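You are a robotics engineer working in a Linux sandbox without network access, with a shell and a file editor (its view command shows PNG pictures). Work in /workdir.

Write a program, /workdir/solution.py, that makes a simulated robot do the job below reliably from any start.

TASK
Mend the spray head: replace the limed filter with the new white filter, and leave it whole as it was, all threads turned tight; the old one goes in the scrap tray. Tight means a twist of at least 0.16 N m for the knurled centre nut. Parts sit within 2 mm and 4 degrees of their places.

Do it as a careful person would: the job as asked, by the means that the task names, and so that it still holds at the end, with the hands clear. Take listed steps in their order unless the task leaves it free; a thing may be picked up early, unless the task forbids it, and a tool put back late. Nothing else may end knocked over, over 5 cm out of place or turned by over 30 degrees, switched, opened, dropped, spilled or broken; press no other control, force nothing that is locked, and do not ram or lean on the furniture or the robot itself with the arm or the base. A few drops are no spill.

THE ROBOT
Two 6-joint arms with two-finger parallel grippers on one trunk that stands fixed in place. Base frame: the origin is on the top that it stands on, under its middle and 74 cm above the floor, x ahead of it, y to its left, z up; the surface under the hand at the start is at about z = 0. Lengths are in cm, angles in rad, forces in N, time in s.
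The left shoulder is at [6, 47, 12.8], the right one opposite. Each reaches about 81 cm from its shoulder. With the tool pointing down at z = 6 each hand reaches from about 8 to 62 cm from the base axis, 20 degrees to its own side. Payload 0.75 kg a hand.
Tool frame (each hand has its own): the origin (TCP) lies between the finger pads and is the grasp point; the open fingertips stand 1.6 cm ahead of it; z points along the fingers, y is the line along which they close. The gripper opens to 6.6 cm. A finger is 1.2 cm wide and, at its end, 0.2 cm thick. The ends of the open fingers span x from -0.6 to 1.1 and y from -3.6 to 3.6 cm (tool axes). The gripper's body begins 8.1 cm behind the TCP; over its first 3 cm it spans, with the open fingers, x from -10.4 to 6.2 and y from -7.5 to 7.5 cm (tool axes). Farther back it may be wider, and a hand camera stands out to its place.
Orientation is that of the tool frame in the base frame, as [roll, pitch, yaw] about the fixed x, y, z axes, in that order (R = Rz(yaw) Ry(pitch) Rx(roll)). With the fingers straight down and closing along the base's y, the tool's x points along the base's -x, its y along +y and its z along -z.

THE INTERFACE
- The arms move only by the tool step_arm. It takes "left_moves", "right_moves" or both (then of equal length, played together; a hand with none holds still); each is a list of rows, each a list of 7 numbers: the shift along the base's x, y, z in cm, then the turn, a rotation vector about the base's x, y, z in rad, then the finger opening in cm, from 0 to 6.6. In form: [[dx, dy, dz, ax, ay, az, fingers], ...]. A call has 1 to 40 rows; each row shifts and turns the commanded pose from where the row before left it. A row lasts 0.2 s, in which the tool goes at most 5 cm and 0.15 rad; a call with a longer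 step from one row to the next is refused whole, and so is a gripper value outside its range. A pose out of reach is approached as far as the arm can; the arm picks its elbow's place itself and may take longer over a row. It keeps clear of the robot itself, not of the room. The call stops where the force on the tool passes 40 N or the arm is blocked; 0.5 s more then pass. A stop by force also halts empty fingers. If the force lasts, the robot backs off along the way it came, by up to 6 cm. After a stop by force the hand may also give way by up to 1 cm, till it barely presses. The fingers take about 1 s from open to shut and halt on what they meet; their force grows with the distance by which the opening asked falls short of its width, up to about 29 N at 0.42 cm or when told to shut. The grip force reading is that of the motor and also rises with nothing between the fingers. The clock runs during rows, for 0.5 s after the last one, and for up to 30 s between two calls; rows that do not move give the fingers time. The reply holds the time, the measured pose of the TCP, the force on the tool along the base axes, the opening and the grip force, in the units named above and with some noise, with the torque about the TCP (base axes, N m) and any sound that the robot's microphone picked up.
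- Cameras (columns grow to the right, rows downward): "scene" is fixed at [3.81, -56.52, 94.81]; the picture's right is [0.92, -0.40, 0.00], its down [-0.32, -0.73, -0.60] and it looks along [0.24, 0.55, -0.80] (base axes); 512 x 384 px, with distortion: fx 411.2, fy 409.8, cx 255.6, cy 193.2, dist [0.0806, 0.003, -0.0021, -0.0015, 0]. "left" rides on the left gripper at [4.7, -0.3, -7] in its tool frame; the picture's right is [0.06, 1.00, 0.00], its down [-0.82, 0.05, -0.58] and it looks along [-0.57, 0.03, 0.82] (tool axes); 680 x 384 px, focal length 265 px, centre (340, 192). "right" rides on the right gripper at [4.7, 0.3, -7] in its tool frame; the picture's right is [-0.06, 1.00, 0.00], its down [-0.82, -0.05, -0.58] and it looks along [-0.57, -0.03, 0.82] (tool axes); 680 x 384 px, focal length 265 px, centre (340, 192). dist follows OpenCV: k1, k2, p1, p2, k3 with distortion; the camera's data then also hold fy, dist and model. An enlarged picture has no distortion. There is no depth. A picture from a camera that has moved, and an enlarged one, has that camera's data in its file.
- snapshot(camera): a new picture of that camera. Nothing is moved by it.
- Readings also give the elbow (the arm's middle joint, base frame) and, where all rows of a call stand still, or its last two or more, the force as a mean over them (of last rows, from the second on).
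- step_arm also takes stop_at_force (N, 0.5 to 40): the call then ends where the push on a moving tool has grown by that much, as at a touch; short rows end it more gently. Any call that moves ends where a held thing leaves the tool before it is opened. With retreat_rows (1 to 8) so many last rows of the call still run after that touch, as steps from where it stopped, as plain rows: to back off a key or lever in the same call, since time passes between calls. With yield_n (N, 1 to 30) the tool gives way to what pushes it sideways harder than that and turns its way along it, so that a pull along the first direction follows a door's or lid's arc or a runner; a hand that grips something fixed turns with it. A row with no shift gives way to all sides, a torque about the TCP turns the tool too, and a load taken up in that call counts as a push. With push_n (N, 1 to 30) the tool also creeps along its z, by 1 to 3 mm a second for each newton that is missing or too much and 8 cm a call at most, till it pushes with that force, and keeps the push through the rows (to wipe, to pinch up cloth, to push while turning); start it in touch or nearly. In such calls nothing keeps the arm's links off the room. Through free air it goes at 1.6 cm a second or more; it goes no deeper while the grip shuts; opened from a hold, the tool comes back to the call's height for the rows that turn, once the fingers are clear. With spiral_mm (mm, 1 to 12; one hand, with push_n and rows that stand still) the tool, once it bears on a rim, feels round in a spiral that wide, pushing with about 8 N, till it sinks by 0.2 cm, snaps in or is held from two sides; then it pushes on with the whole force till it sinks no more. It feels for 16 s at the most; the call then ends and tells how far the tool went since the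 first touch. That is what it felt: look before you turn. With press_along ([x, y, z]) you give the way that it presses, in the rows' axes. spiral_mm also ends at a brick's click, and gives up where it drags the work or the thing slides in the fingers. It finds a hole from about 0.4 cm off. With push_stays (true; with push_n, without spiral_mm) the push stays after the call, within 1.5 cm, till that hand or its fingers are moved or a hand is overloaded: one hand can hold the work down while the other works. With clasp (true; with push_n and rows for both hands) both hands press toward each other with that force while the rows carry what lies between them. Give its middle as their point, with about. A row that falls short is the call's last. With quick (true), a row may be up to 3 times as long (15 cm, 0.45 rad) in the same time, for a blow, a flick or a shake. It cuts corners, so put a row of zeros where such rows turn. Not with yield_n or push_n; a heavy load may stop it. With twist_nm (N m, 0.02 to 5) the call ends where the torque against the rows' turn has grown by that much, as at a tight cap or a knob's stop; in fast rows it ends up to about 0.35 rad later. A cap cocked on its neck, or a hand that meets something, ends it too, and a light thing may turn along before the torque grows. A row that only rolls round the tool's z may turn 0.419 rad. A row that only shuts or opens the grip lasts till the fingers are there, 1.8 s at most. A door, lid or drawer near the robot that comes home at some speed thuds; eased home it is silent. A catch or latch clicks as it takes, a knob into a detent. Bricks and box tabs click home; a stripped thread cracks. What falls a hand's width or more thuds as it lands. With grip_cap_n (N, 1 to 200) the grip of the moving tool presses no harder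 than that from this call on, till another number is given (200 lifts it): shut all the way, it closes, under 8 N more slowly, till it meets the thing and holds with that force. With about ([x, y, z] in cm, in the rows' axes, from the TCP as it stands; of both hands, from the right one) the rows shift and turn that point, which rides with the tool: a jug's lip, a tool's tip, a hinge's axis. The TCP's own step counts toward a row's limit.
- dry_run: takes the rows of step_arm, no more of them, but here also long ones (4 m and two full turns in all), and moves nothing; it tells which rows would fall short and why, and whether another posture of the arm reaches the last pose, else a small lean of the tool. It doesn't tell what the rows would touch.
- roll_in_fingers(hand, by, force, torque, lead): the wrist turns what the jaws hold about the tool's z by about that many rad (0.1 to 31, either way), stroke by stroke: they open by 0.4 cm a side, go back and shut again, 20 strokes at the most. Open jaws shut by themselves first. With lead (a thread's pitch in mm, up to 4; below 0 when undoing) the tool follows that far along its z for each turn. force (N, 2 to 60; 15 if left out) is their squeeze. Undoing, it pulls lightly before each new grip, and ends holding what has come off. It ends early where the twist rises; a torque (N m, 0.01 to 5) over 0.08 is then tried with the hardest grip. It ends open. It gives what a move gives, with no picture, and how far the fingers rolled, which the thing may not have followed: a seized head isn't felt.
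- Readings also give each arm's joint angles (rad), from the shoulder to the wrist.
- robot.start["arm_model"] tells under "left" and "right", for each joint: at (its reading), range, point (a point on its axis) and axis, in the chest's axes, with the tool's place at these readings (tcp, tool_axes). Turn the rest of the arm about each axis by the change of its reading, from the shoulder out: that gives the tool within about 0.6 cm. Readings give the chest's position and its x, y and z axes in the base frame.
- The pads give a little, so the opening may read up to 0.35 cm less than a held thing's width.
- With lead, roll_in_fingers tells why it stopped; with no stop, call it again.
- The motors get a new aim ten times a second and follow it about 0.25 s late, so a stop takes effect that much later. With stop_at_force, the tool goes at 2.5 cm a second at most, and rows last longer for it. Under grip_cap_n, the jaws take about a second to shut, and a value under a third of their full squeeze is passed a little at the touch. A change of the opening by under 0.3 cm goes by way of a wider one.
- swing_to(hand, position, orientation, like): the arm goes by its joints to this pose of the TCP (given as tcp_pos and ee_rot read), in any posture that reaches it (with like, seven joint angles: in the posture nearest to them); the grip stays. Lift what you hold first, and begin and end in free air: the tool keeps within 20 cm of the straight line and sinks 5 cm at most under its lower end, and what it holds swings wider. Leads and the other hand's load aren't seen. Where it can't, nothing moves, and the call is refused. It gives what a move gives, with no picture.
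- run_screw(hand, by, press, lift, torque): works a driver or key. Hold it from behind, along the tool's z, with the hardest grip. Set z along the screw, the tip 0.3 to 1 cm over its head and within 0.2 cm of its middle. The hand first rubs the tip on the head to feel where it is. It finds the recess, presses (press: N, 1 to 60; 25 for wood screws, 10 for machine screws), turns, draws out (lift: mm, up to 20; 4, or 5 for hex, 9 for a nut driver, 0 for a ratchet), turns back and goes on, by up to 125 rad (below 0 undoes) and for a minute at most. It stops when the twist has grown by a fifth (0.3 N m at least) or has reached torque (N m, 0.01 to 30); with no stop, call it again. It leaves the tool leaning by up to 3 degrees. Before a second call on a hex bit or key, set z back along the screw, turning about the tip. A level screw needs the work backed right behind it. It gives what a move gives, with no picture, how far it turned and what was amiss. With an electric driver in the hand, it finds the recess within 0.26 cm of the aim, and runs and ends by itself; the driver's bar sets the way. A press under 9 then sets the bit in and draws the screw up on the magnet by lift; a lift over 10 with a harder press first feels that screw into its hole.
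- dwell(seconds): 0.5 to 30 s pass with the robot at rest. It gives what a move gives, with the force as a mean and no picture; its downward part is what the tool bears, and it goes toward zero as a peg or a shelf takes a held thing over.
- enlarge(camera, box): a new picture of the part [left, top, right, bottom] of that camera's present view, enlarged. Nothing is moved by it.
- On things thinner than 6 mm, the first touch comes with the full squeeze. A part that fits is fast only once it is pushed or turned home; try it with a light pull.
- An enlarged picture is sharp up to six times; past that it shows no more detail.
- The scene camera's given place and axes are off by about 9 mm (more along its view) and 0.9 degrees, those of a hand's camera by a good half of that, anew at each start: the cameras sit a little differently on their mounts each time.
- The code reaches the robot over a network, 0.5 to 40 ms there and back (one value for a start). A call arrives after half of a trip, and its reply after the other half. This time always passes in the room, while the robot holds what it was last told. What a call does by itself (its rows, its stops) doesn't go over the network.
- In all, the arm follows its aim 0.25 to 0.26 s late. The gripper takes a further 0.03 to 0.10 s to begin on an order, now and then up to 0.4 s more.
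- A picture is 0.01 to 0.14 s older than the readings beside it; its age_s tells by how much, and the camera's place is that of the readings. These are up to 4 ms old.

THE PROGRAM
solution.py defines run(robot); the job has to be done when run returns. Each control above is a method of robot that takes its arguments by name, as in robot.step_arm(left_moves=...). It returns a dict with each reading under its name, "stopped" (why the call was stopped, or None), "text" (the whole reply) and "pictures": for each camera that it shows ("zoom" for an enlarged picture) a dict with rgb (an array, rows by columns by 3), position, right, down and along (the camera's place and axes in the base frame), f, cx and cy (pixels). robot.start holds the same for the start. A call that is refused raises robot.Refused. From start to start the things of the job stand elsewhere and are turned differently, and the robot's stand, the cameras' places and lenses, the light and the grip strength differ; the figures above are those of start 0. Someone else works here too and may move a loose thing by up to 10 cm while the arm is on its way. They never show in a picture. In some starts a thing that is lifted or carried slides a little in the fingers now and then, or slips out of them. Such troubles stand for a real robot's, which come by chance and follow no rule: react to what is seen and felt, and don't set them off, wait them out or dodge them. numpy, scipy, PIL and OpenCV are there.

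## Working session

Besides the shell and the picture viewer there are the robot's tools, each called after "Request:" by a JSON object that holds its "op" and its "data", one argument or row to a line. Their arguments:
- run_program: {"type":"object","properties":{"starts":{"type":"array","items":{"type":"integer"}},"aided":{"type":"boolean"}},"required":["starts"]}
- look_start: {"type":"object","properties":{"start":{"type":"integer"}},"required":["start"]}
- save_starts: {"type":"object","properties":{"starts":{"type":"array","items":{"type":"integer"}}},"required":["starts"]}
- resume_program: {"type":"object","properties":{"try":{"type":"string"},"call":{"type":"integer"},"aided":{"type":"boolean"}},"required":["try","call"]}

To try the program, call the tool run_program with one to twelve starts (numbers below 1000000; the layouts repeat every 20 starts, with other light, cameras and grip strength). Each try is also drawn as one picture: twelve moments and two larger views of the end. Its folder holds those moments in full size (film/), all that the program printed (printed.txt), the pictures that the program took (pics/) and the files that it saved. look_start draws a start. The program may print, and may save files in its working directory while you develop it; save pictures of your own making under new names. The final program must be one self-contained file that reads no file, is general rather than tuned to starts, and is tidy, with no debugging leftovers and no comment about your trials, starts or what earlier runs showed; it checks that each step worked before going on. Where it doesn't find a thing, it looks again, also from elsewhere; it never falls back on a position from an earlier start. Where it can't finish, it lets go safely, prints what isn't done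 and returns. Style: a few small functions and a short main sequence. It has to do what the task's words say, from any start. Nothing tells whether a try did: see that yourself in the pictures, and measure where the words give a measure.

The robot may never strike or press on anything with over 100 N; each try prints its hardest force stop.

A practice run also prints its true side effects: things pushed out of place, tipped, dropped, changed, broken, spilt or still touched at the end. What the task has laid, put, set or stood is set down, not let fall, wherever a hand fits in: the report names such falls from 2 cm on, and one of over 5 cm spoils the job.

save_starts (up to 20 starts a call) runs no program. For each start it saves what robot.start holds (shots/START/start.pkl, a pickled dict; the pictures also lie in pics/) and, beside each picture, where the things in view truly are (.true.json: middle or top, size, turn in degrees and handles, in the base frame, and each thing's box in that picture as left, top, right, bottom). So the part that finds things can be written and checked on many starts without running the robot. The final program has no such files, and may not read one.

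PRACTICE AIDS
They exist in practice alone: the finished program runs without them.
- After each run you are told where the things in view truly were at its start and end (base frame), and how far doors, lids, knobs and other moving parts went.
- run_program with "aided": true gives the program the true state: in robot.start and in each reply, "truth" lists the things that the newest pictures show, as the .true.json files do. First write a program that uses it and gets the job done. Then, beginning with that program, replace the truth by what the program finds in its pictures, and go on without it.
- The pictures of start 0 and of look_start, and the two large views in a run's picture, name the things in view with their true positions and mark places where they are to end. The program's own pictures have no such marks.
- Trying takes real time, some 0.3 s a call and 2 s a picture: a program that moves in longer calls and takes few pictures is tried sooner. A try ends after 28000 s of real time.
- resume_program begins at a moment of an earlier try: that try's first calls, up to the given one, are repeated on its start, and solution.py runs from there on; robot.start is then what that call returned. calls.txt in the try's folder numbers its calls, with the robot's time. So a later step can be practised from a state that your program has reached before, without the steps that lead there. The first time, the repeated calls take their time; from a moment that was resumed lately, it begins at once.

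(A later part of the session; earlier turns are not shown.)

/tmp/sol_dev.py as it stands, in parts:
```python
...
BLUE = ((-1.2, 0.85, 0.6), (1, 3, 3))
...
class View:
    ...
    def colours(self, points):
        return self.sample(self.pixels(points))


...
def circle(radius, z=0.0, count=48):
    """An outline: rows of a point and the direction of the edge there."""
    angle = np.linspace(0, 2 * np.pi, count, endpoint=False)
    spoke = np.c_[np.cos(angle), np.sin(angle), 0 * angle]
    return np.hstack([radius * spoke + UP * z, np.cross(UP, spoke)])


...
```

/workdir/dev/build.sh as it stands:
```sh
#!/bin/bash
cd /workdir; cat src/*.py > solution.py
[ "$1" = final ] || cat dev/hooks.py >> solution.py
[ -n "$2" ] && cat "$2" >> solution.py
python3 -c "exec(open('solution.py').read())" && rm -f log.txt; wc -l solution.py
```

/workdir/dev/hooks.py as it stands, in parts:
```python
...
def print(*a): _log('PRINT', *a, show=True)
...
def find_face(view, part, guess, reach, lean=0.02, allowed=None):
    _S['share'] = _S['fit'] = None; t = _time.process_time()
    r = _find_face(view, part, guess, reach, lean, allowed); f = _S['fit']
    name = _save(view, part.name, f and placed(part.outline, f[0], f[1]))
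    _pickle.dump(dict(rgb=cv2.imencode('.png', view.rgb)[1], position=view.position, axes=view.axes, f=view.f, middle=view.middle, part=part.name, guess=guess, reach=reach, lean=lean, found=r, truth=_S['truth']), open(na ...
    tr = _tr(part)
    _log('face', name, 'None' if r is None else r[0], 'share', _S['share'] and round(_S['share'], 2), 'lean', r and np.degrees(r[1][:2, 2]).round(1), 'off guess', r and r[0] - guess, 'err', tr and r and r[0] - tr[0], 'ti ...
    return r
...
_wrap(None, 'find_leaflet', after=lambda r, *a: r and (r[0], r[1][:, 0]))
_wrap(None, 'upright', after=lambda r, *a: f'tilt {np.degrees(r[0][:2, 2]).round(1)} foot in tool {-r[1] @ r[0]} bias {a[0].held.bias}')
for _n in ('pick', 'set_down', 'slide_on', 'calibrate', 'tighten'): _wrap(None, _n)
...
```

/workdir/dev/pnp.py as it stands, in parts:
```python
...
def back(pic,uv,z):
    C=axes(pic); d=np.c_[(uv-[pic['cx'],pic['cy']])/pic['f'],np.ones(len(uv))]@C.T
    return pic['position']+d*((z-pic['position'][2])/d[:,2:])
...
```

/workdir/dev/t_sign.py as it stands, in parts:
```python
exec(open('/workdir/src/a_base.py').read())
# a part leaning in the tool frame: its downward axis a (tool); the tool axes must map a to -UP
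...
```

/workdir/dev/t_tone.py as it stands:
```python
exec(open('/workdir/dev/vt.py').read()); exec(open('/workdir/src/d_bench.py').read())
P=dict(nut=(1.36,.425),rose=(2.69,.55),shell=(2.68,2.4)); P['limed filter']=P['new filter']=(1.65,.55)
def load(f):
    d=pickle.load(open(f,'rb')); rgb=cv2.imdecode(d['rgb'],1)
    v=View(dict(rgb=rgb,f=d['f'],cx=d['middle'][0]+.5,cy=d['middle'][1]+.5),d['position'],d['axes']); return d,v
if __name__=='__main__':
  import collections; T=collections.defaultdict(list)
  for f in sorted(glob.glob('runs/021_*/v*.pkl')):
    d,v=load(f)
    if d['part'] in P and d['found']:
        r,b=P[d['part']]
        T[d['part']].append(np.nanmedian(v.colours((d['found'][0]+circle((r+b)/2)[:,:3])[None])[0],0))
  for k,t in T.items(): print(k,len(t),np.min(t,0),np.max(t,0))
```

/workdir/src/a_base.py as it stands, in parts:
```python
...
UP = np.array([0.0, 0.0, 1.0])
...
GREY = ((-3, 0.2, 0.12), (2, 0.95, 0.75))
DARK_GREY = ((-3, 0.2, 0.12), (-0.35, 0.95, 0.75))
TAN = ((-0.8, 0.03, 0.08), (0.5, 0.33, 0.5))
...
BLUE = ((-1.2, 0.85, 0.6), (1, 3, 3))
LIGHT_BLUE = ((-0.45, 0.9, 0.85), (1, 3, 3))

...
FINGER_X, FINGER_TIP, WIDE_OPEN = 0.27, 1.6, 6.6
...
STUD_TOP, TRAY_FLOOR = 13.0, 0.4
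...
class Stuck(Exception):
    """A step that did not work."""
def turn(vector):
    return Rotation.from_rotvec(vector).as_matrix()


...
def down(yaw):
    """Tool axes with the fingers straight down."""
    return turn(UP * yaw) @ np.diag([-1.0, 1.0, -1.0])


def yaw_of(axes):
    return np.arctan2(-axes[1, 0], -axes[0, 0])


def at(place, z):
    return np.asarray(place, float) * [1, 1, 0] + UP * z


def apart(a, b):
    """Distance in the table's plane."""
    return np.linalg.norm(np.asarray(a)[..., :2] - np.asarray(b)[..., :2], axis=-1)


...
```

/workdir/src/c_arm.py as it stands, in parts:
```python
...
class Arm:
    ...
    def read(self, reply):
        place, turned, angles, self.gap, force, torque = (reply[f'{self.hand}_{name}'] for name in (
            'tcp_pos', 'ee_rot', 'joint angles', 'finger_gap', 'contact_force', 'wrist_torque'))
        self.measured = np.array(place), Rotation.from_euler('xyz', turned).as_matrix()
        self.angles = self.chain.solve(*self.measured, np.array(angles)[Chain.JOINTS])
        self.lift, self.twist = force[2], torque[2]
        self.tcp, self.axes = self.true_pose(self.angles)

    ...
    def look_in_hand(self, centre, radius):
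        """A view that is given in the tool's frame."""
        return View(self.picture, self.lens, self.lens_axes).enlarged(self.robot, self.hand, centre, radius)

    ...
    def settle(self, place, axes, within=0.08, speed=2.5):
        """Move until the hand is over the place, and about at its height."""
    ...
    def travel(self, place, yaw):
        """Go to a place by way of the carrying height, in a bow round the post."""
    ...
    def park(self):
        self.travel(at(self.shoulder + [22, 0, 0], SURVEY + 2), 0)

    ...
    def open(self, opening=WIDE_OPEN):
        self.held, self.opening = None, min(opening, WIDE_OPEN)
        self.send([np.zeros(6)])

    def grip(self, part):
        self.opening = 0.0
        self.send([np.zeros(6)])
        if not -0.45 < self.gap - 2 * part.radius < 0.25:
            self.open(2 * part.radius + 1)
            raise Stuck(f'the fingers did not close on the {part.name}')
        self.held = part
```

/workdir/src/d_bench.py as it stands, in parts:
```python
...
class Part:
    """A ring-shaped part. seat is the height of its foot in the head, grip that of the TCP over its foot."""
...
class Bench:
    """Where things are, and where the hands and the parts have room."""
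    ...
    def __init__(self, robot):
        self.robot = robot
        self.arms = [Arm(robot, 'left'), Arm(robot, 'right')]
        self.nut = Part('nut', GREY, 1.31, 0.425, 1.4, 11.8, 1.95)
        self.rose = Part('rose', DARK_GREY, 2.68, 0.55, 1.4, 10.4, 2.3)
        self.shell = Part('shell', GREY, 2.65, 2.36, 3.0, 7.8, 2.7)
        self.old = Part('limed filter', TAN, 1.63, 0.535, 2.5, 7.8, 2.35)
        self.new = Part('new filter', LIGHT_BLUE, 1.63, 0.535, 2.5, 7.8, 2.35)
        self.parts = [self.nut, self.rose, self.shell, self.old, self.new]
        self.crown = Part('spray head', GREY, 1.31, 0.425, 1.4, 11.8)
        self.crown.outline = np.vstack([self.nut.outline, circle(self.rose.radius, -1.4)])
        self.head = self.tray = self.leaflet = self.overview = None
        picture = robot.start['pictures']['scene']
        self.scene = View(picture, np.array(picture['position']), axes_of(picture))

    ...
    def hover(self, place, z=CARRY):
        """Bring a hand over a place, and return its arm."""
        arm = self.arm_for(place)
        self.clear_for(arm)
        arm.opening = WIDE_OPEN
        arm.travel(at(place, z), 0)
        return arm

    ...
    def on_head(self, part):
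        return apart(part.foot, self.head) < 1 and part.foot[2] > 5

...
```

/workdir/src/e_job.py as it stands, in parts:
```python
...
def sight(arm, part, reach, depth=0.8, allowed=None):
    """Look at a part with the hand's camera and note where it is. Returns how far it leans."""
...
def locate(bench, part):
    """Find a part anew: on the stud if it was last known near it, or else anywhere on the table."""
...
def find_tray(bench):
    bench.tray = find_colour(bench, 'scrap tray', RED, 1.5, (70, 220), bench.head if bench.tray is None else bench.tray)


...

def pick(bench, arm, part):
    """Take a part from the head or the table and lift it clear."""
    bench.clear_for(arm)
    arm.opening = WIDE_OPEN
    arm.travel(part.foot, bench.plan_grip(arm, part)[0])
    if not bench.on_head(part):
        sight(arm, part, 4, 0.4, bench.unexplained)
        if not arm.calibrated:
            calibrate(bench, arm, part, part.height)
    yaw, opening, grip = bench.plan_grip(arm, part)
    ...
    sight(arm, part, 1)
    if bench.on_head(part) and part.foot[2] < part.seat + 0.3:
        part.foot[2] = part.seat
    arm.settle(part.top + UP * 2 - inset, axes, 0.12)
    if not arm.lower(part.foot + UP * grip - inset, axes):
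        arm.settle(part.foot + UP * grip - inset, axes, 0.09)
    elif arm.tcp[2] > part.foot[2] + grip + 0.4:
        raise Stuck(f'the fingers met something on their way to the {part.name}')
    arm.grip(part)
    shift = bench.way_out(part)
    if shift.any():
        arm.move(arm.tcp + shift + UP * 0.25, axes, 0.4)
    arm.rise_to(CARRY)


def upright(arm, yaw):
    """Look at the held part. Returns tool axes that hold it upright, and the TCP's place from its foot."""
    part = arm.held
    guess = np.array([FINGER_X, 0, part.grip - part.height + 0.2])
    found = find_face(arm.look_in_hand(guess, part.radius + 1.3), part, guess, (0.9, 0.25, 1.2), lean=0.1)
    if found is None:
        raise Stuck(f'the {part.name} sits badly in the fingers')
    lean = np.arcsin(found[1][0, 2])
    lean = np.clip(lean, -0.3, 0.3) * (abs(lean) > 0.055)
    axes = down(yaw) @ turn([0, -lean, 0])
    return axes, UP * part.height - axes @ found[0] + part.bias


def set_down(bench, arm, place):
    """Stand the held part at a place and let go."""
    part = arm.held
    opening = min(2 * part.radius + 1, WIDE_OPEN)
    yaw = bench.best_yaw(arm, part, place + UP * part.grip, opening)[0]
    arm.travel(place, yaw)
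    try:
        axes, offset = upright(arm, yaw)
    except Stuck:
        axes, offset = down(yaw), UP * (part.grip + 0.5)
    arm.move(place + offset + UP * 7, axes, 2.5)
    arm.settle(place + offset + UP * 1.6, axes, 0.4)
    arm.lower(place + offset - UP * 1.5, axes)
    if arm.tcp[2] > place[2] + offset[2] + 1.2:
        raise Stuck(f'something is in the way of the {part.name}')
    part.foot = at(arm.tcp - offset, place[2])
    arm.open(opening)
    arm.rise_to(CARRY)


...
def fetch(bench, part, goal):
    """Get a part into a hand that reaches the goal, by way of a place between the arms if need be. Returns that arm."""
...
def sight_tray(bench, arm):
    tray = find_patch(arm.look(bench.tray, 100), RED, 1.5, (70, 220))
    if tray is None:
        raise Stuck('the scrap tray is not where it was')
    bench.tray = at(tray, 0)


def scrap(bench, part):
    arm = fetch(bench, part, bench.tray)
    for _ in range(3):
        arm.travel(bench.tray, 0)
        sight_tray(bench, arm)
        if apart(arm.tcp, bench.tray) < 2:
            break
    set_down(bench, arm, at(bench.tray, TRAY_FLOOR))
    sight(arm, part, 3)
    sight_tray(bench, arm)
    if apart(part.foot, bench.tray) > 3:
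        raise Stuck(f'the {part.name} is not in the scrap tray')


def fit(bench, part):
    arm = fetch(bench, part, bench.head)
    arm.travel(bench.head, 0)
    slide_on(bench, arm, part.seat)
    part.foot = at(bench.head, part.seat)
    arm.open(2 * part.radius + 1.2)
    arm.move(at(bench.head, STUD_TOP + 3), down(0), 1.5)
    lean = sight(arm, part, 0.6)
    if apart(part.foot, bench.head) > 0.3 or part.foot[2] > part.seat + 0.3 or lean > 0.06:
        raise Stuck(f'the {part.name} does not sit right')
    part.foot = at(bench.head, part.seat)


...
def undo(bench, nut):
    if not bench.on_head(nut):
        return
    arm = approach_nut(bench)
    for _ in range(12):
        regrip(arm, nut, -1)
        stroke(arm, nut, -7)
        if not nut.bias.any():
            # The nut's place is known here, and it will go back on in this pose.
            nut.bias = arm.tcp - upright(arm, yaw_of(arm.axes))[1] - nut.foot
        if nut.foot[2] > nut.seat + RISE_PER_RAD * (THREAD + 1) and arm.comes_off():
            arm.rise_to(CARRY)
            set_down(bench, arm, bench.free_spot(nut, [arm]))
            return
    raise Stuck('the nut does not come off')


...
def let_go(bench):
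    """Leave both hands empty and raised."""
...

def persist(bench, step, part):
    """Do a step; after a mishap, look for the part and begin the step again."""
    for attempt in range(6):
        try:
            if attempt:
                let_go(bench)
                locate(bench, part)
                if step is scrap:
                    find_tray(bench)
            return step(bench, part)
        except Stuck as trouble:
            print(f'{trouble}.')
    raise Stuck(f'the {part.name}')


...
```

```bash
cd /workdir && cat > dev/t_blue.py <<'E'
import sys
exec(open('/workdir/dev/t_tone.py').read().split("if __name__")[0])
for f in sorted(glob.glob('runs/02[1-5]_*/v*new_filter.pkl')):
    d,v=load(f)
    if d['reach'][0]<10: continue
    found=find_face(v,Part('x',BLUE,1.63,.535,2.5),d['guess'],d['reach'],d['lean'])
    t=d['truth'].get('white filter')
    print(f[5:], None if d['found'] is None else d['found'][0].round(1), None if found is None else found[0].round(1), t and t['centre'], None if found is None else np.nanmedian(v.colours((found[0]+circle(1.1)[:,:3])[None])[0],0))
E
time python3 dev/t_blue.py | cut -c1-160 | tail -40
```

```text
022_start1/v017_new_filter.pkl None [22.  -5.   2.5] [26.0, 3.1, 1.3] [-0.806  1.066  0.811]
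022_start1/v018_new_filter.pkl None None [26.0, 3.1, 1.3] None
022_start1/v019_new_filter.pkl [25.9  3.5  2.5] [25.9  3.5  2.5] [26.0, 3.1, 1.3] [-0.076  1.455  1.438]
022_start2/v013_new_filter.pkl [ 21.8 -10.8   2.5] [ 21.7 -10.8   2.5] [22.2, -10.2, 1.3] [-0.125  1.36   1.308]
022_start3/v016_new_filter.pkl [11.5  4.1  2.5] [11.5  4.1  2.5] [11.1, 3.9, 1.3] [-0.093  1.302  1.257]
022_start5/v013_new_filter.pkl [ 24.5 -16.4   2.5] [ 24.5 -16.4   2.5] [23.0, -16.5, 1.3] [-0.098  1.411  1.36 ]
022_start6/v013_new_filter.pkl [16.5  8.2  2.5] [16.5  8.2  2.5] [16.3, 8.1, 1.3] [-0.026  1.342  1.271]
022_start7/v013_new_filter.pkl [  3.1 -12.9   2.5] [  3.1 -12.9   2.5] [3.3, -12.5, 1.3] [-0.13   1.43   1.353]
022_start8/v013_new_filter.pkl [33.2 16.7  2.5] [33.2 16.7  2.5] [33.8, 17.1, 1.3] [-0.008  1.391  1.347]
023_start1/v013_new_filter.pkl None None [26.0, 3.1, 1.3] None
023_start1/v015_new_filter.pkl None None [26.0, 3.1, 1.3] None
023_start1/v016_new_filter.pkl None None [26.0, 3.1, 1.3] None
023_start1/v017_new_filter.pkl None [22.1 -5.   2.5] [26.0, 3.1, 1.3] [-0.799  1.055  0.806]
023_start1/v018_new_filter.pkl None None [26.0, 3.1, 1.3] None
023_start1/v019_new_filter.pkl [26.   3.5  2.5] [26.   3.5  2.5] [26.0, 3.1, 1.3] [-0.074  1.456  1.447]
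023_start11/v013_new_filter.pkl [13.7 16.8  2.5] [13.7 16.8  2.5] [13.2, 17.2, 1.3] [-0.006  1.31   1.223]
023_start12/v013_new_filter.pkl [22.7 -5.5  2.5] [22.7 -5.5  2.5] [24.2, -5.1, 1.3] [-0.087  1.36   1.264]
023_start2/v013_new_filter.pkl [ 21.9 -10.9   2.5] [ 21.9 -10.9   2.5] [22.2, -10.2, 1.3] [-0.125  1.363  1.308]
023_start3/v016_new_filter.pkl [11.5  3.9  2.5] [11.5  3.9  2.5] [11.1, 3.9, 1.3] [-0.093  1.3    1.255]
023_start9/v013_new_filter.pkl [19.4  2.3  2.5] [19.4  2.3  2.5] [17.6, 1.1, 1.3] [-0.101  1.429  1.379]
025_start13/v013_new_filter.pkl [23.3 -7.4  2.5] [23.3 -7.4  2.5] [25.3, -7.4, 1.3] [-0.071  1.326  1.273]
025_start14/v013_new_filter.pkl [16.5  8.1  2.5] [16.5  8.1  2.5] [15.4, 9.0, 1.3] [-0.02   1.447  1.404]
025_start15/v013_new_filter.pkl [18.6  1.6  2.5] [18.6  1.6  2.5] [17.5, 0.0, 1.3] [-0.085  1.361  1.303]
025_start16/v013_new_filter.pkl [28.5 -5.1  2.5] [28.5 -5.1  2.5] [28.2, -4.9, 1.3] [-0.035  1.451  1.408]
025_start16/v043_new_filter.pkl [31.2 38.4  2.5] [31.2 38.4  2.5] [31.1, 38.3, 1.3] [-0.043  1.406  1.359]
025_start16/v048_new_filter.pkl [37.5 40.6  2.5] [37.5 40.6  2.5] [37.5, 40.6, 1.3] [-0.183  1.432  1.402]
025_start17/v013_new_filter.pkl [38.9 -6.6  2.5] [38.9 -6.6  2.5] [38.2, -6.7, 1.3] [-0.117  1.397  1.341]
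025_start17/v032_new_filter.pkl [36.4 -1.2  2.5] [36.4 -1.2  2.5] [36.0, -0.8, 1.3] [0.044 1.411 1.363]
025_start17/v044_new_filter.pkl [11.3 14.6  2.5] [11.3 14.6  2.5] [10.8, 14.7, 1.3] [0.027 1.376 1.319]
025_start17/v052_new_filter.pkl [11.1 14.3  2.5] [11.1 14.3  2.5] [10.7, 14.5, 1.3] [0.026 1.381 1.324]
025_start17/v060_new_filter.pkl [11.2 14.4  2.5] [11.2 14.4  2.5] [10.7, 14.5, 1.3] [0.032 1.373 1.315]
025_start17/v068_new_filter.pkl [11.2 14.3  2.5] [11.2 14.3  2.5] [10.7, 14.5, 1.3] [0.025 1.375 1.318]
025_start18/v013_new_filter.pkl [14.7 -4.6  2.5] [14.7 -4.6  2.5] [13.9, -5.3, 1.3] [-0.033  1.428  1.38 ]
025_start19/v013_new_filter.pkl [11.6  5.9  2.5] [11.6  5.9  2.5] [12.4, 5.7, 1.3] [-0.004  1.462  1.45 ]
025_start19/v028_new_filter.pkl [11.5 -1.6  2.5] [11.5 -1.7  2.5] [11.1, -1.5, 1.3] [-0.062  1.419  1.427]
025_start19/v035_new_filter.pkl [31.1 32.4  2.5] [31.1 32.4  2.5] [30.8, 32.5, 1.3] [-0.074  1.423  1.404]
025_start19/v042_new_filter.pkl [31.  32.4  2.5] [31.  32.4  2.5] [30.7, 32.5, 1.3] [-0.068  1.418  1.395]
025_start19/v049_new_filter.pkl [30.9 32.5  2.5] [30.9 32.5  2.5] [30.6, 32.5, 1.3] [-0.072  1.425  1.397]
025_start19/v056_new_filter.pkl [30.9 32.3  2.5] [30.9 32.3  2.5] [30.6, 32.4, 1.3] [-0.074  1.421  1.402]
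025_start2/v013_new_filter.pkl [ 21.8 -10.9   2.5] [ 21.8 -10.9   2.5] [22.2, -10.2, 1.3] [-0.124  1.361  1.306]
real	0m55.660s
user	0m47.710s
sys	0m7.171s
```

```bash
cd /workdir && awk '$1>=324 && $1<=445' runs/025_start2/log.txt | grep -E "upright|lower|feel_in|face|slide|PRINT" | cut -c1-210
```

```text
 324.8 #270   > slide_on left 7.8
 324.8 #271       face v046_shell [ 0.29  0.03 -0.43] share 0.98 lean [ 0.  -0.6] off guess [ 0.02  0.03 -0.33] err [-20.21  -4.07 -19.83] tilt 0 cpu 0.5
 324.8 #271     upright left -0.002122487164569734 tilt [0. 0.] foot in tool [0.29 0.03 2.57] bias [0. 0. 0.]
 341.0 #289     lower left [20.66  3.27 10.02] -> True tcp [20.72  3.2  10.48] tilt [ 0.1 -0.2] Fz 14.7 Tz 0.06 gap 5.17 q6 1.27
 341.0 #290       face v047_shell [ 0.24 -0.02 -0.46] share 0.94 lean [0.3 0.6] off guess [-0.03 -0.02 -0.36] err [-20.46  -3.82 -11.76] tilt 1 cpu 0.5
 341.0 #290     upright left -0.002122487164569734 tilt [0. 0.] foot in tool [ 0.24 -0.02  2.54] bias [0. 0. 0.]
 344.2 #293   face v048_shell [20.07  3.   10.97] share 0.82 lean [-4.3 -4.1] off guess [-0.31 -0.3   0.17] err [-0.53 -0.8  -0.13] tilt 7 cpu 0.5
 344.2 #293 PRINT the shell does not sit right.
 350.4 #301   face v049_shell [20.01  3.02 11.04] share 0.68 lean [-4.2 -3.8] off guess [-0.36 -0.28 -0.96] err [-0.59 -0.78 -0.06] tilt 7 cpu 0.7
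 353.0 #304     face v050_shell [20.11  3.04 10.85] share 0.85 lean [-5.2 -3.9] off guess [ 0.1   0.02 -0.2 ] err [-0.49 -0.76 -0.25] tilt 7 cpu 0.4
 357.9 #309     lower left [20.38  3.04 10.5 ] -> False tcp [20.46  3.15 10.39] tilt [ 0.3 -0. ] Fz 3.0 Tz 0.03 gap 6.56 q6 1.28
 363.8 #315   > slide_on left 7.8
 363.8 #316       face v051_shell [ 0.28 -0.1  -0.24] share 0.94 lean [-5.9  4.6] off guess [ 0.01 -0.1  -0.14] err [-20.32  -4.   -19.44] tilt 8 cpu 0.5
 363.8 #316     upright left -0.0001162035889429656 tilt [-5.9  0. ] foot in tool [-0.03 -0.1   2.74] bias [0. 0. 0.]
 378.9 #333     lower left [20.63  3.4  10.18] -> True tcp [20.64  3.35 10.81] tilt [-5.8 -0.3] Fz 8.5 Tz -0.01 gap 5.17 q6 1.20
 378.9 #334       face v052_shell [ 0.31 -0.08 -0.31] share 0.87 lean [-5.9  3.5] off guess [ 0.04 -0.08 -0.21] err [-20.29  -3.98 -11.71] tilt 4 cpu 0.4
 378.9 #334     upright left -0.0001162035889429656 tilt [-5.9  0. ] foot in tool [ 0.01 -0.08  2.68] bias [0. 0. 0.]
 392.2 #335     feel_in left -> None tcp [20.56  3.28 10.34] tilt [-5.8  0.3] Fz 5.9 Tz -0.01 gap 5.11 q6 1.22
 392.2 #336       face v053_shell [ 0.16 -0.05 -0.34] share 0.65 lean [-4.9  2.4] off guess [-0.11 -0.05 -0.24] err [-20.34  -3.95 -11.44] tilt 7 cpu 0.5
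 392.2 #336     upright left -0.0001162035889429656 tilt [-4.9  0. ] foot in tool [-0.1  -0.05  2.65] bias [0. 0. 0.]
 395.4 #339   face v054_shell [20.    3.25 11.02] share 0.82 lean [-3.4 -0.8] off guess [-0.37 -0.05  0.22] err [-0.5  -0.75 -0.08] tilt 7 cpu 0.4
 395.4 #339 PRINT the shell does not sit right.
 401.7 #347   face v055_shell [19.97  3.28 10.97] share 0.78 lean [-4.9  2.3] off guess [-0.4  -0.02 -1.03] err [-0.53 -0.72 -0.13] tilt 7 cpu 0.5
 404.1 #350     face v056_shell [20.    3.28 10.81] share 0.83 lean [-6.9 -1.1] off guess [ 0.03 -0.   -0.16] err [-0.5  -0.72 -0.29] tilt 7 cpu 0.3
 408.9 #355     lower left [20.27  3.28 10.5 ] -> False tcp [20.17  3.31 10.49] tilt [-0.  -0.2] Fz 3.2 Tz 0.04 gap 6.52 q6 1.28
 414.6 #360   > slide_on left 7.8
 414.6 #361       face v057_shell [ 0.08 -0.04 -0.41] share 0.94 lean [-4.9  2.3] off guess [-0.19 -0.04 -0.31] err [-20.72  -4.04 -19.71] tilt 6 cpu 0.5
 414.6 #361     upright left -0.0020349156196343876 tilt [-4.9  0. ] foot in tool [-0.18 -0.04  2.58] bias [0. 0. 0.]
 426.2 #373     lower left [20.41  3.34 10.04] -> True tcp [20.39  3.33 10.64] tilt [-4.9 -0.2] Fz 8.0 Tz 0.03 gap 5.16 q6 1.22
 426.2 #374       face v058_shell [ 0.04 -0.03 -0.38] share 0.92 lean [-4.8  1.9] off guess [-0.23 -0.03 -0.28] err [-20.66  -4.03 -11.68] tilt 3 cpu 0.7
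 426.2 #374     upright left -0.0020349156196343876 tilt [-4.8  0. ] foot in tool [-0.21 -0.03  2.61] bias [0. 0. 0.]
 439.5 #375     feel_in left -> None tcp [20.66  3.35  9.98] tilt [-6.1 -0.1] Fz 7.5 Tz -0.06 gap 5.13 q6 1.20
 439.5 #376       face v059_shell [ 0.06  0.02 -0.48] share 0.92 lean [-5.5 -0.3] off guess [-0.21  0.02 -0.38] err [-20.74  -3.98 -11.28] tilt 0 cpu 0.4
 439.5 #376     upright left -0.0020349156196343876 tilt [-5.5  0. ] foot in tool [-0.22  0.02  2.5 ] bias [0. 0. 0.]
 442.6 #379   face v060_shell [20.44  3.29 10.64] share 0.85 lean [-0.5  0.2] off guess [ 0.07 -0.01 -0.16] err [-0.36 -0.71 -0.16] tilt 0 cpu 0.6
```

```bash
cd /workdir && cp -r src src_bak_025 && python3 - <<'E'
import re
def sub(f,a,b):
    s=open(f).read(); assert s.count(a)==1,(f,a,s.count(a)); open(f,'w').write(s.replace(a,b))
A,D,J='src/a_base.py','src/d_bench.py','src/e_job.py'
sub(A,"DARK_GREY = ((-3, 0.2, 0.12), (-0.35, 0.95, 0.75))","DARK_GREY = ((-3, 0.2, 0.12), (0.1, 0.95, 0.75))")
sub(A,"LIGHT_BLUE = ((-0.45, 0.9, 0.85), (1, 3, 3))","CYAN = ((-1.1, 1.0, 0.95), (1, 3, 3))")
sub(D,"LIGHT_BLUE","CYAN")
sub(D,"        self.parts = [self.nut,","        self.new.bias = self.old.bias\n        self.parts = [self.nut,")
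s=open(J).read()
i=s.index("def upright(arm, yaw):"); j=s.index("def set_down(")
s=s[:i]+s[j:]
s=s.replace('''def pick(bench, arm, part):
''','''def upright(arm, yaw):
    """Look at the held part. Returns tool axes that hold it upright and the TCP's place from its foot, or None."""
    part = arm.held
    guess = np.array([FINGER_X, 0, part.grip - part.height + 0.2])
    found = find_face(arm.look_in_hand(guess, part.radius + 1.3), part, guess, (0.9, 0.25, 1.2), lean=0.1)
    if found is None:
        return None
    lean = np.arcsin(found[1][0, 2])
    lean = np.clip(lean, -0.3, 0.3) * (abs(lean) > 0.055)
    axes = down(yaw) @ turn([0, -lean, 0])
    return axes, UP * part.height - axes @ found[0] + part.bias


def learn_bias(arm, foot):
    """A part's place is known when it is first held on the head: note how far off it is seen, for putting it back."""
    pose = not arm.held.bias.any() and upright(arm, yaw_of(arm.axes))
    if pose:
        arm.held.bias[:] = np.clip(arm.tcp - pose[1] - foot, -0.3, 0.3)


def pick(bench, arm, part):
''')
open(J,'w').write(s)
sub(J,'''    arm.grip(part)
    shift =''','''    arm.grip(part)
    if bench.on_head(part):
        learn_bias(arm, at(bench.head, part.seat))
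    shift =''')
sub(J,'''    try:
        axes, offset = upright(arm, yaw)
    except Stuck:
        axes, offset = down(yaw), UP * (part.grip + 0.5)
''','''    axes, offset = upright(arm, yaw) or (down(yaw), UP * (part.grip + 0.5))
''')
sub(J,'''    axes, offset = upright(arm, yaw)
    arm.settle(at(bench.head, STUD_TOP + 1.5)''','''    pose = upright(arm, yaw)
    if pose is None:
        raise Stuck(f'the {arm.held.name} sits badly in the fingers')
    axes, offset = pose
    arm.settle(at(bench.head, STUD_TOP + 1.5)''')
sub(J,'''        axes, offset = upright(arm, yaw)
        if arm.tcp[2] - offset[2] < depth + 0.2:''','''        axes, offset = upright(arm, yaw) or (axes, offset)
        if arm.tcp[2] - offset[2] < depth + 0.15:''')
sub(J,'''        if not nut.bias.any():
            # The nut's place is known here, and it will go back on in this pose.
            nut.bias = arm.tcp - upright(arm, yaw_of(arm.axes))[1] - nut.foot
''','''        learn_bias(arm, nut.foot)
''')
s=open(J).read()
i=s.index("def scrap(bench, part):"); j=s.index("def fit(")
s=s[:i]+'''def scrap(bench, part):
    """Stand a part in the scrap tray unless it is there already, and see that it is."""
    if apart(part.foot, bench.tray) > 3:
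        arm = fetch(bench, part, bench.tray)
        for _ in range(3):
            arm.travel(bench.tray, 0)
            sight_tray(bench, arm)
            if apart(arm.tcp, bench.tray) < 2:
                break
        set_down(bench, arm, at(bench.tray, TRAY_FLOOR))
    arm = bench.hover(bench.tray)
    sight(arm, part, 3)
    sight_tray(bench, arm)
    if apart(part.foot, bench.tray) > 3:
        raise Stuck(f'the {part.name} is not in the scrap tray')


'''+s[j:]
i=s.index("def persist(")
s=s[:i]+'''def withdraw(bench):
    let_go(bench)
    for arm in bench.arms:
        arm.park()


def persist(bench, step, *parts):
    """Do a step; after a mishap, look for its part and begin it again. Returns whether it got done."""
    for attempt in range(6):
        try:
            if attempt:
                let_go(bench)
                for part in parts:
                    locate(bench, part)
                if step is scrap:
                    find_tray(bench)
            step(bench, *parts)
            return True
        except (Stuck, bench.robot.Refused) as trouble:
            print(f'Trouble: {trouble}.')
    return False


def run(robot):
    bench = Bench(robot)
    steps = [('find the things', survey),
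             ('undo the nut', undo, bench.nut),
             ('take the rose off', set_aside, bench.rose),
             ('take the shell off', set_aside, bench.shell),
             ('put the limed filter in the scrap tray', scrap, bench.old),
             ('fit the new filter', fit, bench.new),
             ('fit the shell', fit, bench.shell),
             ('fit the rose', fit, bench.rose),
             ('do the nut up tight', do_up, bench.nut),
             ('see that the limed filter is still in the tray', scrap, bench.old)]
    while steps and persist(bench, *steps[0][1:]):
        del steps[0]
    left = [step[0] for step in steps] + ['take the hands away'] * (not persist(bench, withdraw))
    print(f'Not done: {"; ".join(left)}.' if left else 'The spray head is mended.')
'''
open(J,'w').write(s)
H='dev/hooks.py'
sub(H,"after=lambda r, *a: f'tilt {np.degrees(r[0][:2, 2]).round(1)} foot in tool {-r[1] @ r[0]} bias {a[0].held.bias}')","after=lambda r, *a: r and f'{a[0].held.name} tilt {np.degrees(r[0][:2, 2]).round(1)} foot in tool {-r[1] @ r[0]} bias {a[0].held.bias} foot {a[0].tcp - r[1]} Fz {a[0].lift}')")
E
dev/build.sh dev
```

```text
1166 solution.py
```

Request:
{"op": "run_program", "data": {
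  "starts": [15,17,19,10,2,41,44,46],
  "aided": true
}}

```text
start 15: the program ran to its end; ended at 535 s after 427 calls; force stops 1, the hardest at 45 N; side effects: none; picture: runs/026_start15/film.png
truly, at the start (base frame, cm): white filter middle [17.5, 0.0, 1.3], turned 115.0 degrees; chrome shell middle [15.8, 14.0, 9.3], turned -90.0 degrees; spray rose middle [15.8, 14.0, 11.1], turned -90.0 degrees; knurled centre nut middle [15.8, 14.0, 12.5], turned -90.0 degrees; scrap tray top [15.3, -11.5, 0.4], turned -85.0 degrees; leaflet middle [41.1, 23.6, 13.3], turned -94.0 degrees
truly, at the end (base frame, cm): chrome shell middle [15.8, 13.9, 9.3], turned -89.0 degrees; spray rose middle [15.8, 13.9, 11.1], turned -92.0 degrees; knurled centre nut middle [15.8, 14.0, 12.5], turned 7.0 degrees; limed filter middle [15.5, -11.5, 1.7], turned -12.0 degrees; scrap tray top [15.3, -11.5, 0.4], turned -85.0 degrees; leaflet middle [41.1, 23.6, 13.3], turned -94.0 degrees; descaler carton middle [46.8, 71.0, 3.0], turned -85.0 degrees
 215.7 #154 PRINT Trouble: the limed filter is not where it was.
 314.5 #237     STOPPED stopped in row 4 (left hand): the force on the tool passed its limit at 45 N (the readings are from after the stop); the commanded pose is now the measured one
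 314.5 #237 PRINT Trouble: the left arm was stopped on its way.
 535.0 #427 PRINT The spray head is mended.
 535.0 #427 END cpu 53

start 17: the program ran to its end; ended at 496 s after 402 calls; force stops 0; side effects: none; picture: runs/026_start17/film.png
truly, at the start (base frame, cm): white filter middle [38.2, -6.7, 1.3], turned -173.0 degrees; chrome shell middle [30.8, 14.0, 9.3], turned -90.0 degrees; spray rose middle [30.8, 14.0, 11.1], turned -90.0 degrees; knurled centre nut middle [30.8, 14.0, 12.5], turned -90.0 degrees; scrap tray top [21.3, 3.0, 0.4], turned 105.0 degrees; scrap tray middle [21.3, 3.0, 1.5], turned 105.0 degrees; leaflet middle [52.1, 17.6, 13.3], turned -92.0 degrees
truly, at the end (base frame, cm): white filter middle [30.8, 14.0, 9.1], turned 15.0 degrees; chrome shell middle [30.9, 14.0, 9.3], turned -91.0 degrees; spray rose middle [30.8, 14.0, 11.1], turned -92.0 degrees; knurled centre nut middle [30.8, 14.0, 12.5], turned -7.0 degrees; limed filter middle [21.1, 2.6, 1.7], turned -90.0 degrees; scrap tray top [21.3, 3.0, 0.4], turned 105.0 degrees; leaflet middle [52.1, 17.6, 13.3], turned -92.0 degrees
 496.3 #402 PRINT The spray head is mended.
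 496.3 #402 END cpu 47

start 19: the program ran to its end; ended at 430 s after 341 calls; force stops 0; side effects: none; picture: runs/026_start19/film.png
truly, at the start (base frame, cm): white filter middle [12.4, 5.7, 1.3], turned 18.0 degrees; chrome shell middle [30.8, 19.0, 9.3], turned -90.0 degrees; spray rose middle [30.8, 19.0, 11.1], turned -90.0 degrees; knurled centre nut middle [30.8, 19.0, 12.5], turned -90.0 degrees; scrap tray top [25.5, -1.4, 0.4], turned -124.0 degrees; leaflet middle [52.9, 14.3, 13.3], turned -86.0 degrees; scrap tray middle [25.5, -1.4, 1.5], turned -124.0 degrees
truly, at the end (base frame, cm): chrome shell middle [30.8, 19.0, 9.3], turned -91.0 degrees; spray rose middle [30.8, 19.0, 11.1], turned -98.0 degrees; knurled centre nut middle [30.8, 19.0, 12.5], turned -20.0 degrees; limed filter middle [24.7, -1.8, 1.7], turned -73.0 degrees; scrap tray top [25.5, -1.5, 0.4], turned -124.0 degrees; leaflet middle [52.9, 14.3, 13.3], turned -86.0 degrees
 430.5 #341 PRINT The spray head is mended.
 430.5 #341 END cpu 41

start 10: the program ran to its end; ended at 822 s after 629 calls; force stops 0; side effects: none; picture: runs/026_start10/film.png
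truly, at the start (base frame, cm): white filter middle [32.9, 21.6, 1.3], turned -18.0 degrees; chrome shell middle [20.8, 14.0, 9.3], turned -90.0 degrees; spray rose middle [20.8, 14.0, 11.1], turned -90.0 degrees; knurled centre nut middle [20.8, 14.0, 12.5], turned -90.0 degrees; scrap tray top [20.9, -7.1, 0.4], turned -82.0 degrees; leaflet middle [50.0, 21.9, 13.3], turned -90.0 degrees
truly, at the end (base frame, cm): white filter middle [20.9, 14.0, 9.1], turned 28.0 degrees; chrome shell middle [20.8, 14.0, 9.3], turned -89.0 degrees; spray rose middle [20.8, 14.0, 11.1], turned -90.0 degrees; limed filter middle [20.4, -7.2, 1.7], turned -89.0 degrees; scrap tray top [20.9, -7.2, 0.4], turned -82.0 degrees; leaflet middle [50.0, 21.9, 13.3], turned -90.0 degrees; descaler carton middle [51.8, 71.0, 3.0], turned -85.0 degrees
 368.5 #315 PRINT Trouble: the nut is not where it was.
 461.0 #379 PRINT Trouble: the nut is nowhere to be seen.
 549.9 #440 PRINT Trouble: the nut is nowhere to be seen.
 638.4 #503 PRINT Trouble: the nut is nowhere to be seen.
 725.8 #564 PRINT Trouble: the nut is nowhere to be seen.
 816.2 #623 PRINT Trouble: the nut is nowhere to be seen.
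 822.5 #629 PRINT Not done: do the nut up tight; see that the limed filter is still in the tray.
 822.5 #629 END cpu 202

start 2: the program ran to its end; ended at 513 s after 419 calls; force stops 0; side effects: none; picture: runs/026_start2/film.png
truly, at the start (base frame, cm): white filter middle [22.2, -10.2, 1.3], turned 72.0 degrees; chrome shell middle [20.8, 4.0, 9.3], turned -90.0 degrees; spray rose middle [20.8, 4.0, 11.1], turned -90.0 degrees; knurled centre nut middle [20.8, 4.0, 12.5], turned -90.0 degrees; scrap tray top [8.2, -14.7, 0.4], turned 114.0 degrees; leaflet middle [48.0, -2.1, 13.3], turned -100.0 degrees; scrap tray middle [8.2, -14.7, 1.5], turned 114.0 degrees
truly, at the end (base frame, cm): white filter middle [20.8, 4.0, 9.1], turned -47.0 degrees; chrome shell middle [20.9, 4.0, 9.3], turned -91.0 degrees; spray rose middle [20.8, 3.9, 11.1], turned -91.0 degrees; knurled centre nut middle [20.8, 4.0, 12.5], turned -10.0 degrees; limed filter middle [7.7, -14.6, 1.7], turned -96.0 degrees; scrap tray top [8.2, -14.7, 0.4], turned 114.0 degrees; descaler carton middle [51.8, 61.0, 3.0], turned -85.0 degrees
 251.9 #195 PRINT Trouble: the new filter is not where it was.
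 512.9 #419 PRINT The spray head is mended.
 512.9 #419 END cpu 51

start 41: the program ran to its end; ended at 496 s after 389 calls; force stops 0; side effects: none; picture: runs/026_start41/film.png
truly, at the start (base frame, cm): white filter middle [26.0, 3.2, 1.3], turned -175.0 degrees; chrome shell middle [20.8, -1.0, 9.3], turned -90.0 degrees; spray rose middle [20.8, -1.0, 11.1], turned -90.0 degrees; knurled centre nut middle [20.8, -1.0, 12.5], turned -90.0 degrees; scrap tray top [15.4, -26.9, 0.4], turned -101.0 degrees; descaler carton middle [51.8, 56.0, 3.0], turned -85.0 degrees; scrap tray middle [15.4, -26.9, 1.5], turned -101.0 degrees; leaflet middle [39.3, 8.7, 13.3], turned -91.0 degrees
truly, at the end (base frame, cm): chrome shell middle [20.8, -1.0, 9.3], turned -91.0 degrees; spray rose middle [20.9, -1.0, 11.1], turned -90.0 degrees; knurled centre nut middle [20.8, -1.0, 12.5], turned -3.0 degrees; limed filter middle [15.7, -27.1, 1.7], turned -90.0 degrees; scrap tray top [15.4, -26.8, 0.4], turned -101.0 degrees; scrap tray middle [15.4, -26.8, 1.5], turned -101.0 degrees; descaler carton middle [51.8, 56.0, 3.0], turned -85.0 degrees; leaflet middle [39.3, 8.7, 13.3], turned -91.0 degrees
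 496.2 #389 PRINT The spray head is mended.
 496.2 #389 END cpu 48

start 44: the program ran to its end; ended at 426 s after 358 calls; force stops 0; side effects: none; picture: runs/026_start44/film.png
truly, at the start (base frame, cm): white filter middle [9.2, 7.6, 1.3], turned 3.0 degrees; chrome shell middle [30.8, 14.0, 9.3], turned -90.0 degrees; spray rose middle [30.8, 14.0, 11.1], turned -90.0 degrees; knurled centre nut middle [30.8, 14.0, 12.5], turned -90.0 degrees; scrap tray top [31.4, 0.7, 0.4], turned -78.0 degrees; leaflet middle [55.1, 17.3, 13.3], turned -87.0 degrees; scrap tray middle [31.4, 0.7, 1.5], turned -78.0 degrees
truly, at the end (base frame, cm): chrome shell middle [30.9, 14.0, 9.3], turned -86.0 degrees; spray rose middle [30.9, 14.0, 11.1], turned -92.0 degrees; knurled centre nut middle [30.8, 14.0, 12.5], turned -7.0 degrees; limed filter middle [31.1, 0.5, 1.7], turned -90.0 degrees; scrap tray top [31.4, 0.7, 0.4], turned -78.0 degrees; leaflet middle [55.1, 17.3, 13.3], turned -87.0 degrees
 238.0 #196 PRINT Trouble: the shell is not where it was.
 426.4 #358 PRINT The spray head is mended.
 426.4 #358 END cpu 43

start 46: the program ran to its end; ended at 469 s after 368 calls; force stops 0; side effects: none; picture: runs/026_start46/film.png
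truly, at the start (base frame, cm): white filter middle [16.3, 8.1, 1.3], turned 126.0 degrees; chrome shell middle [25.8, 19.0, 9.3], turned -90.0 degrees; spray rose middle [25.8, 19.0, 11.1], turned -90.0 degrees; knurled centre nut middle [25.8, 19.0, 12.5], turned -90.0 degrees; scrap tray top [18.4, -8.0, 0.4], turned -75.0 degrees; leaflet middle [51.3, 27.7, 13.3], turned -84.0 degrees
truly, at the end (base frame, cm): chrome shell middle [25.9, 19.0, 9.3], turned -90.0 degrees; spray rose middle [25.8, 19.0, 11.1], turned -92.0 degrees; knurled centre nut middle [25.8, 19.0, 12.5], turned -11.0 degrees; limed filter middle [18.2, -8.0, 1.7], turned -91.0 degrees; scrap tray top [18.4, -8.0, 0.4], turned -75.0 degrees; leaflet middle [51.3, 27.7, 13.3], turned -84.0 degrees
 468.6 #368 PRINT The spray head is mended.
 468.6 #368 END cpu 45
```

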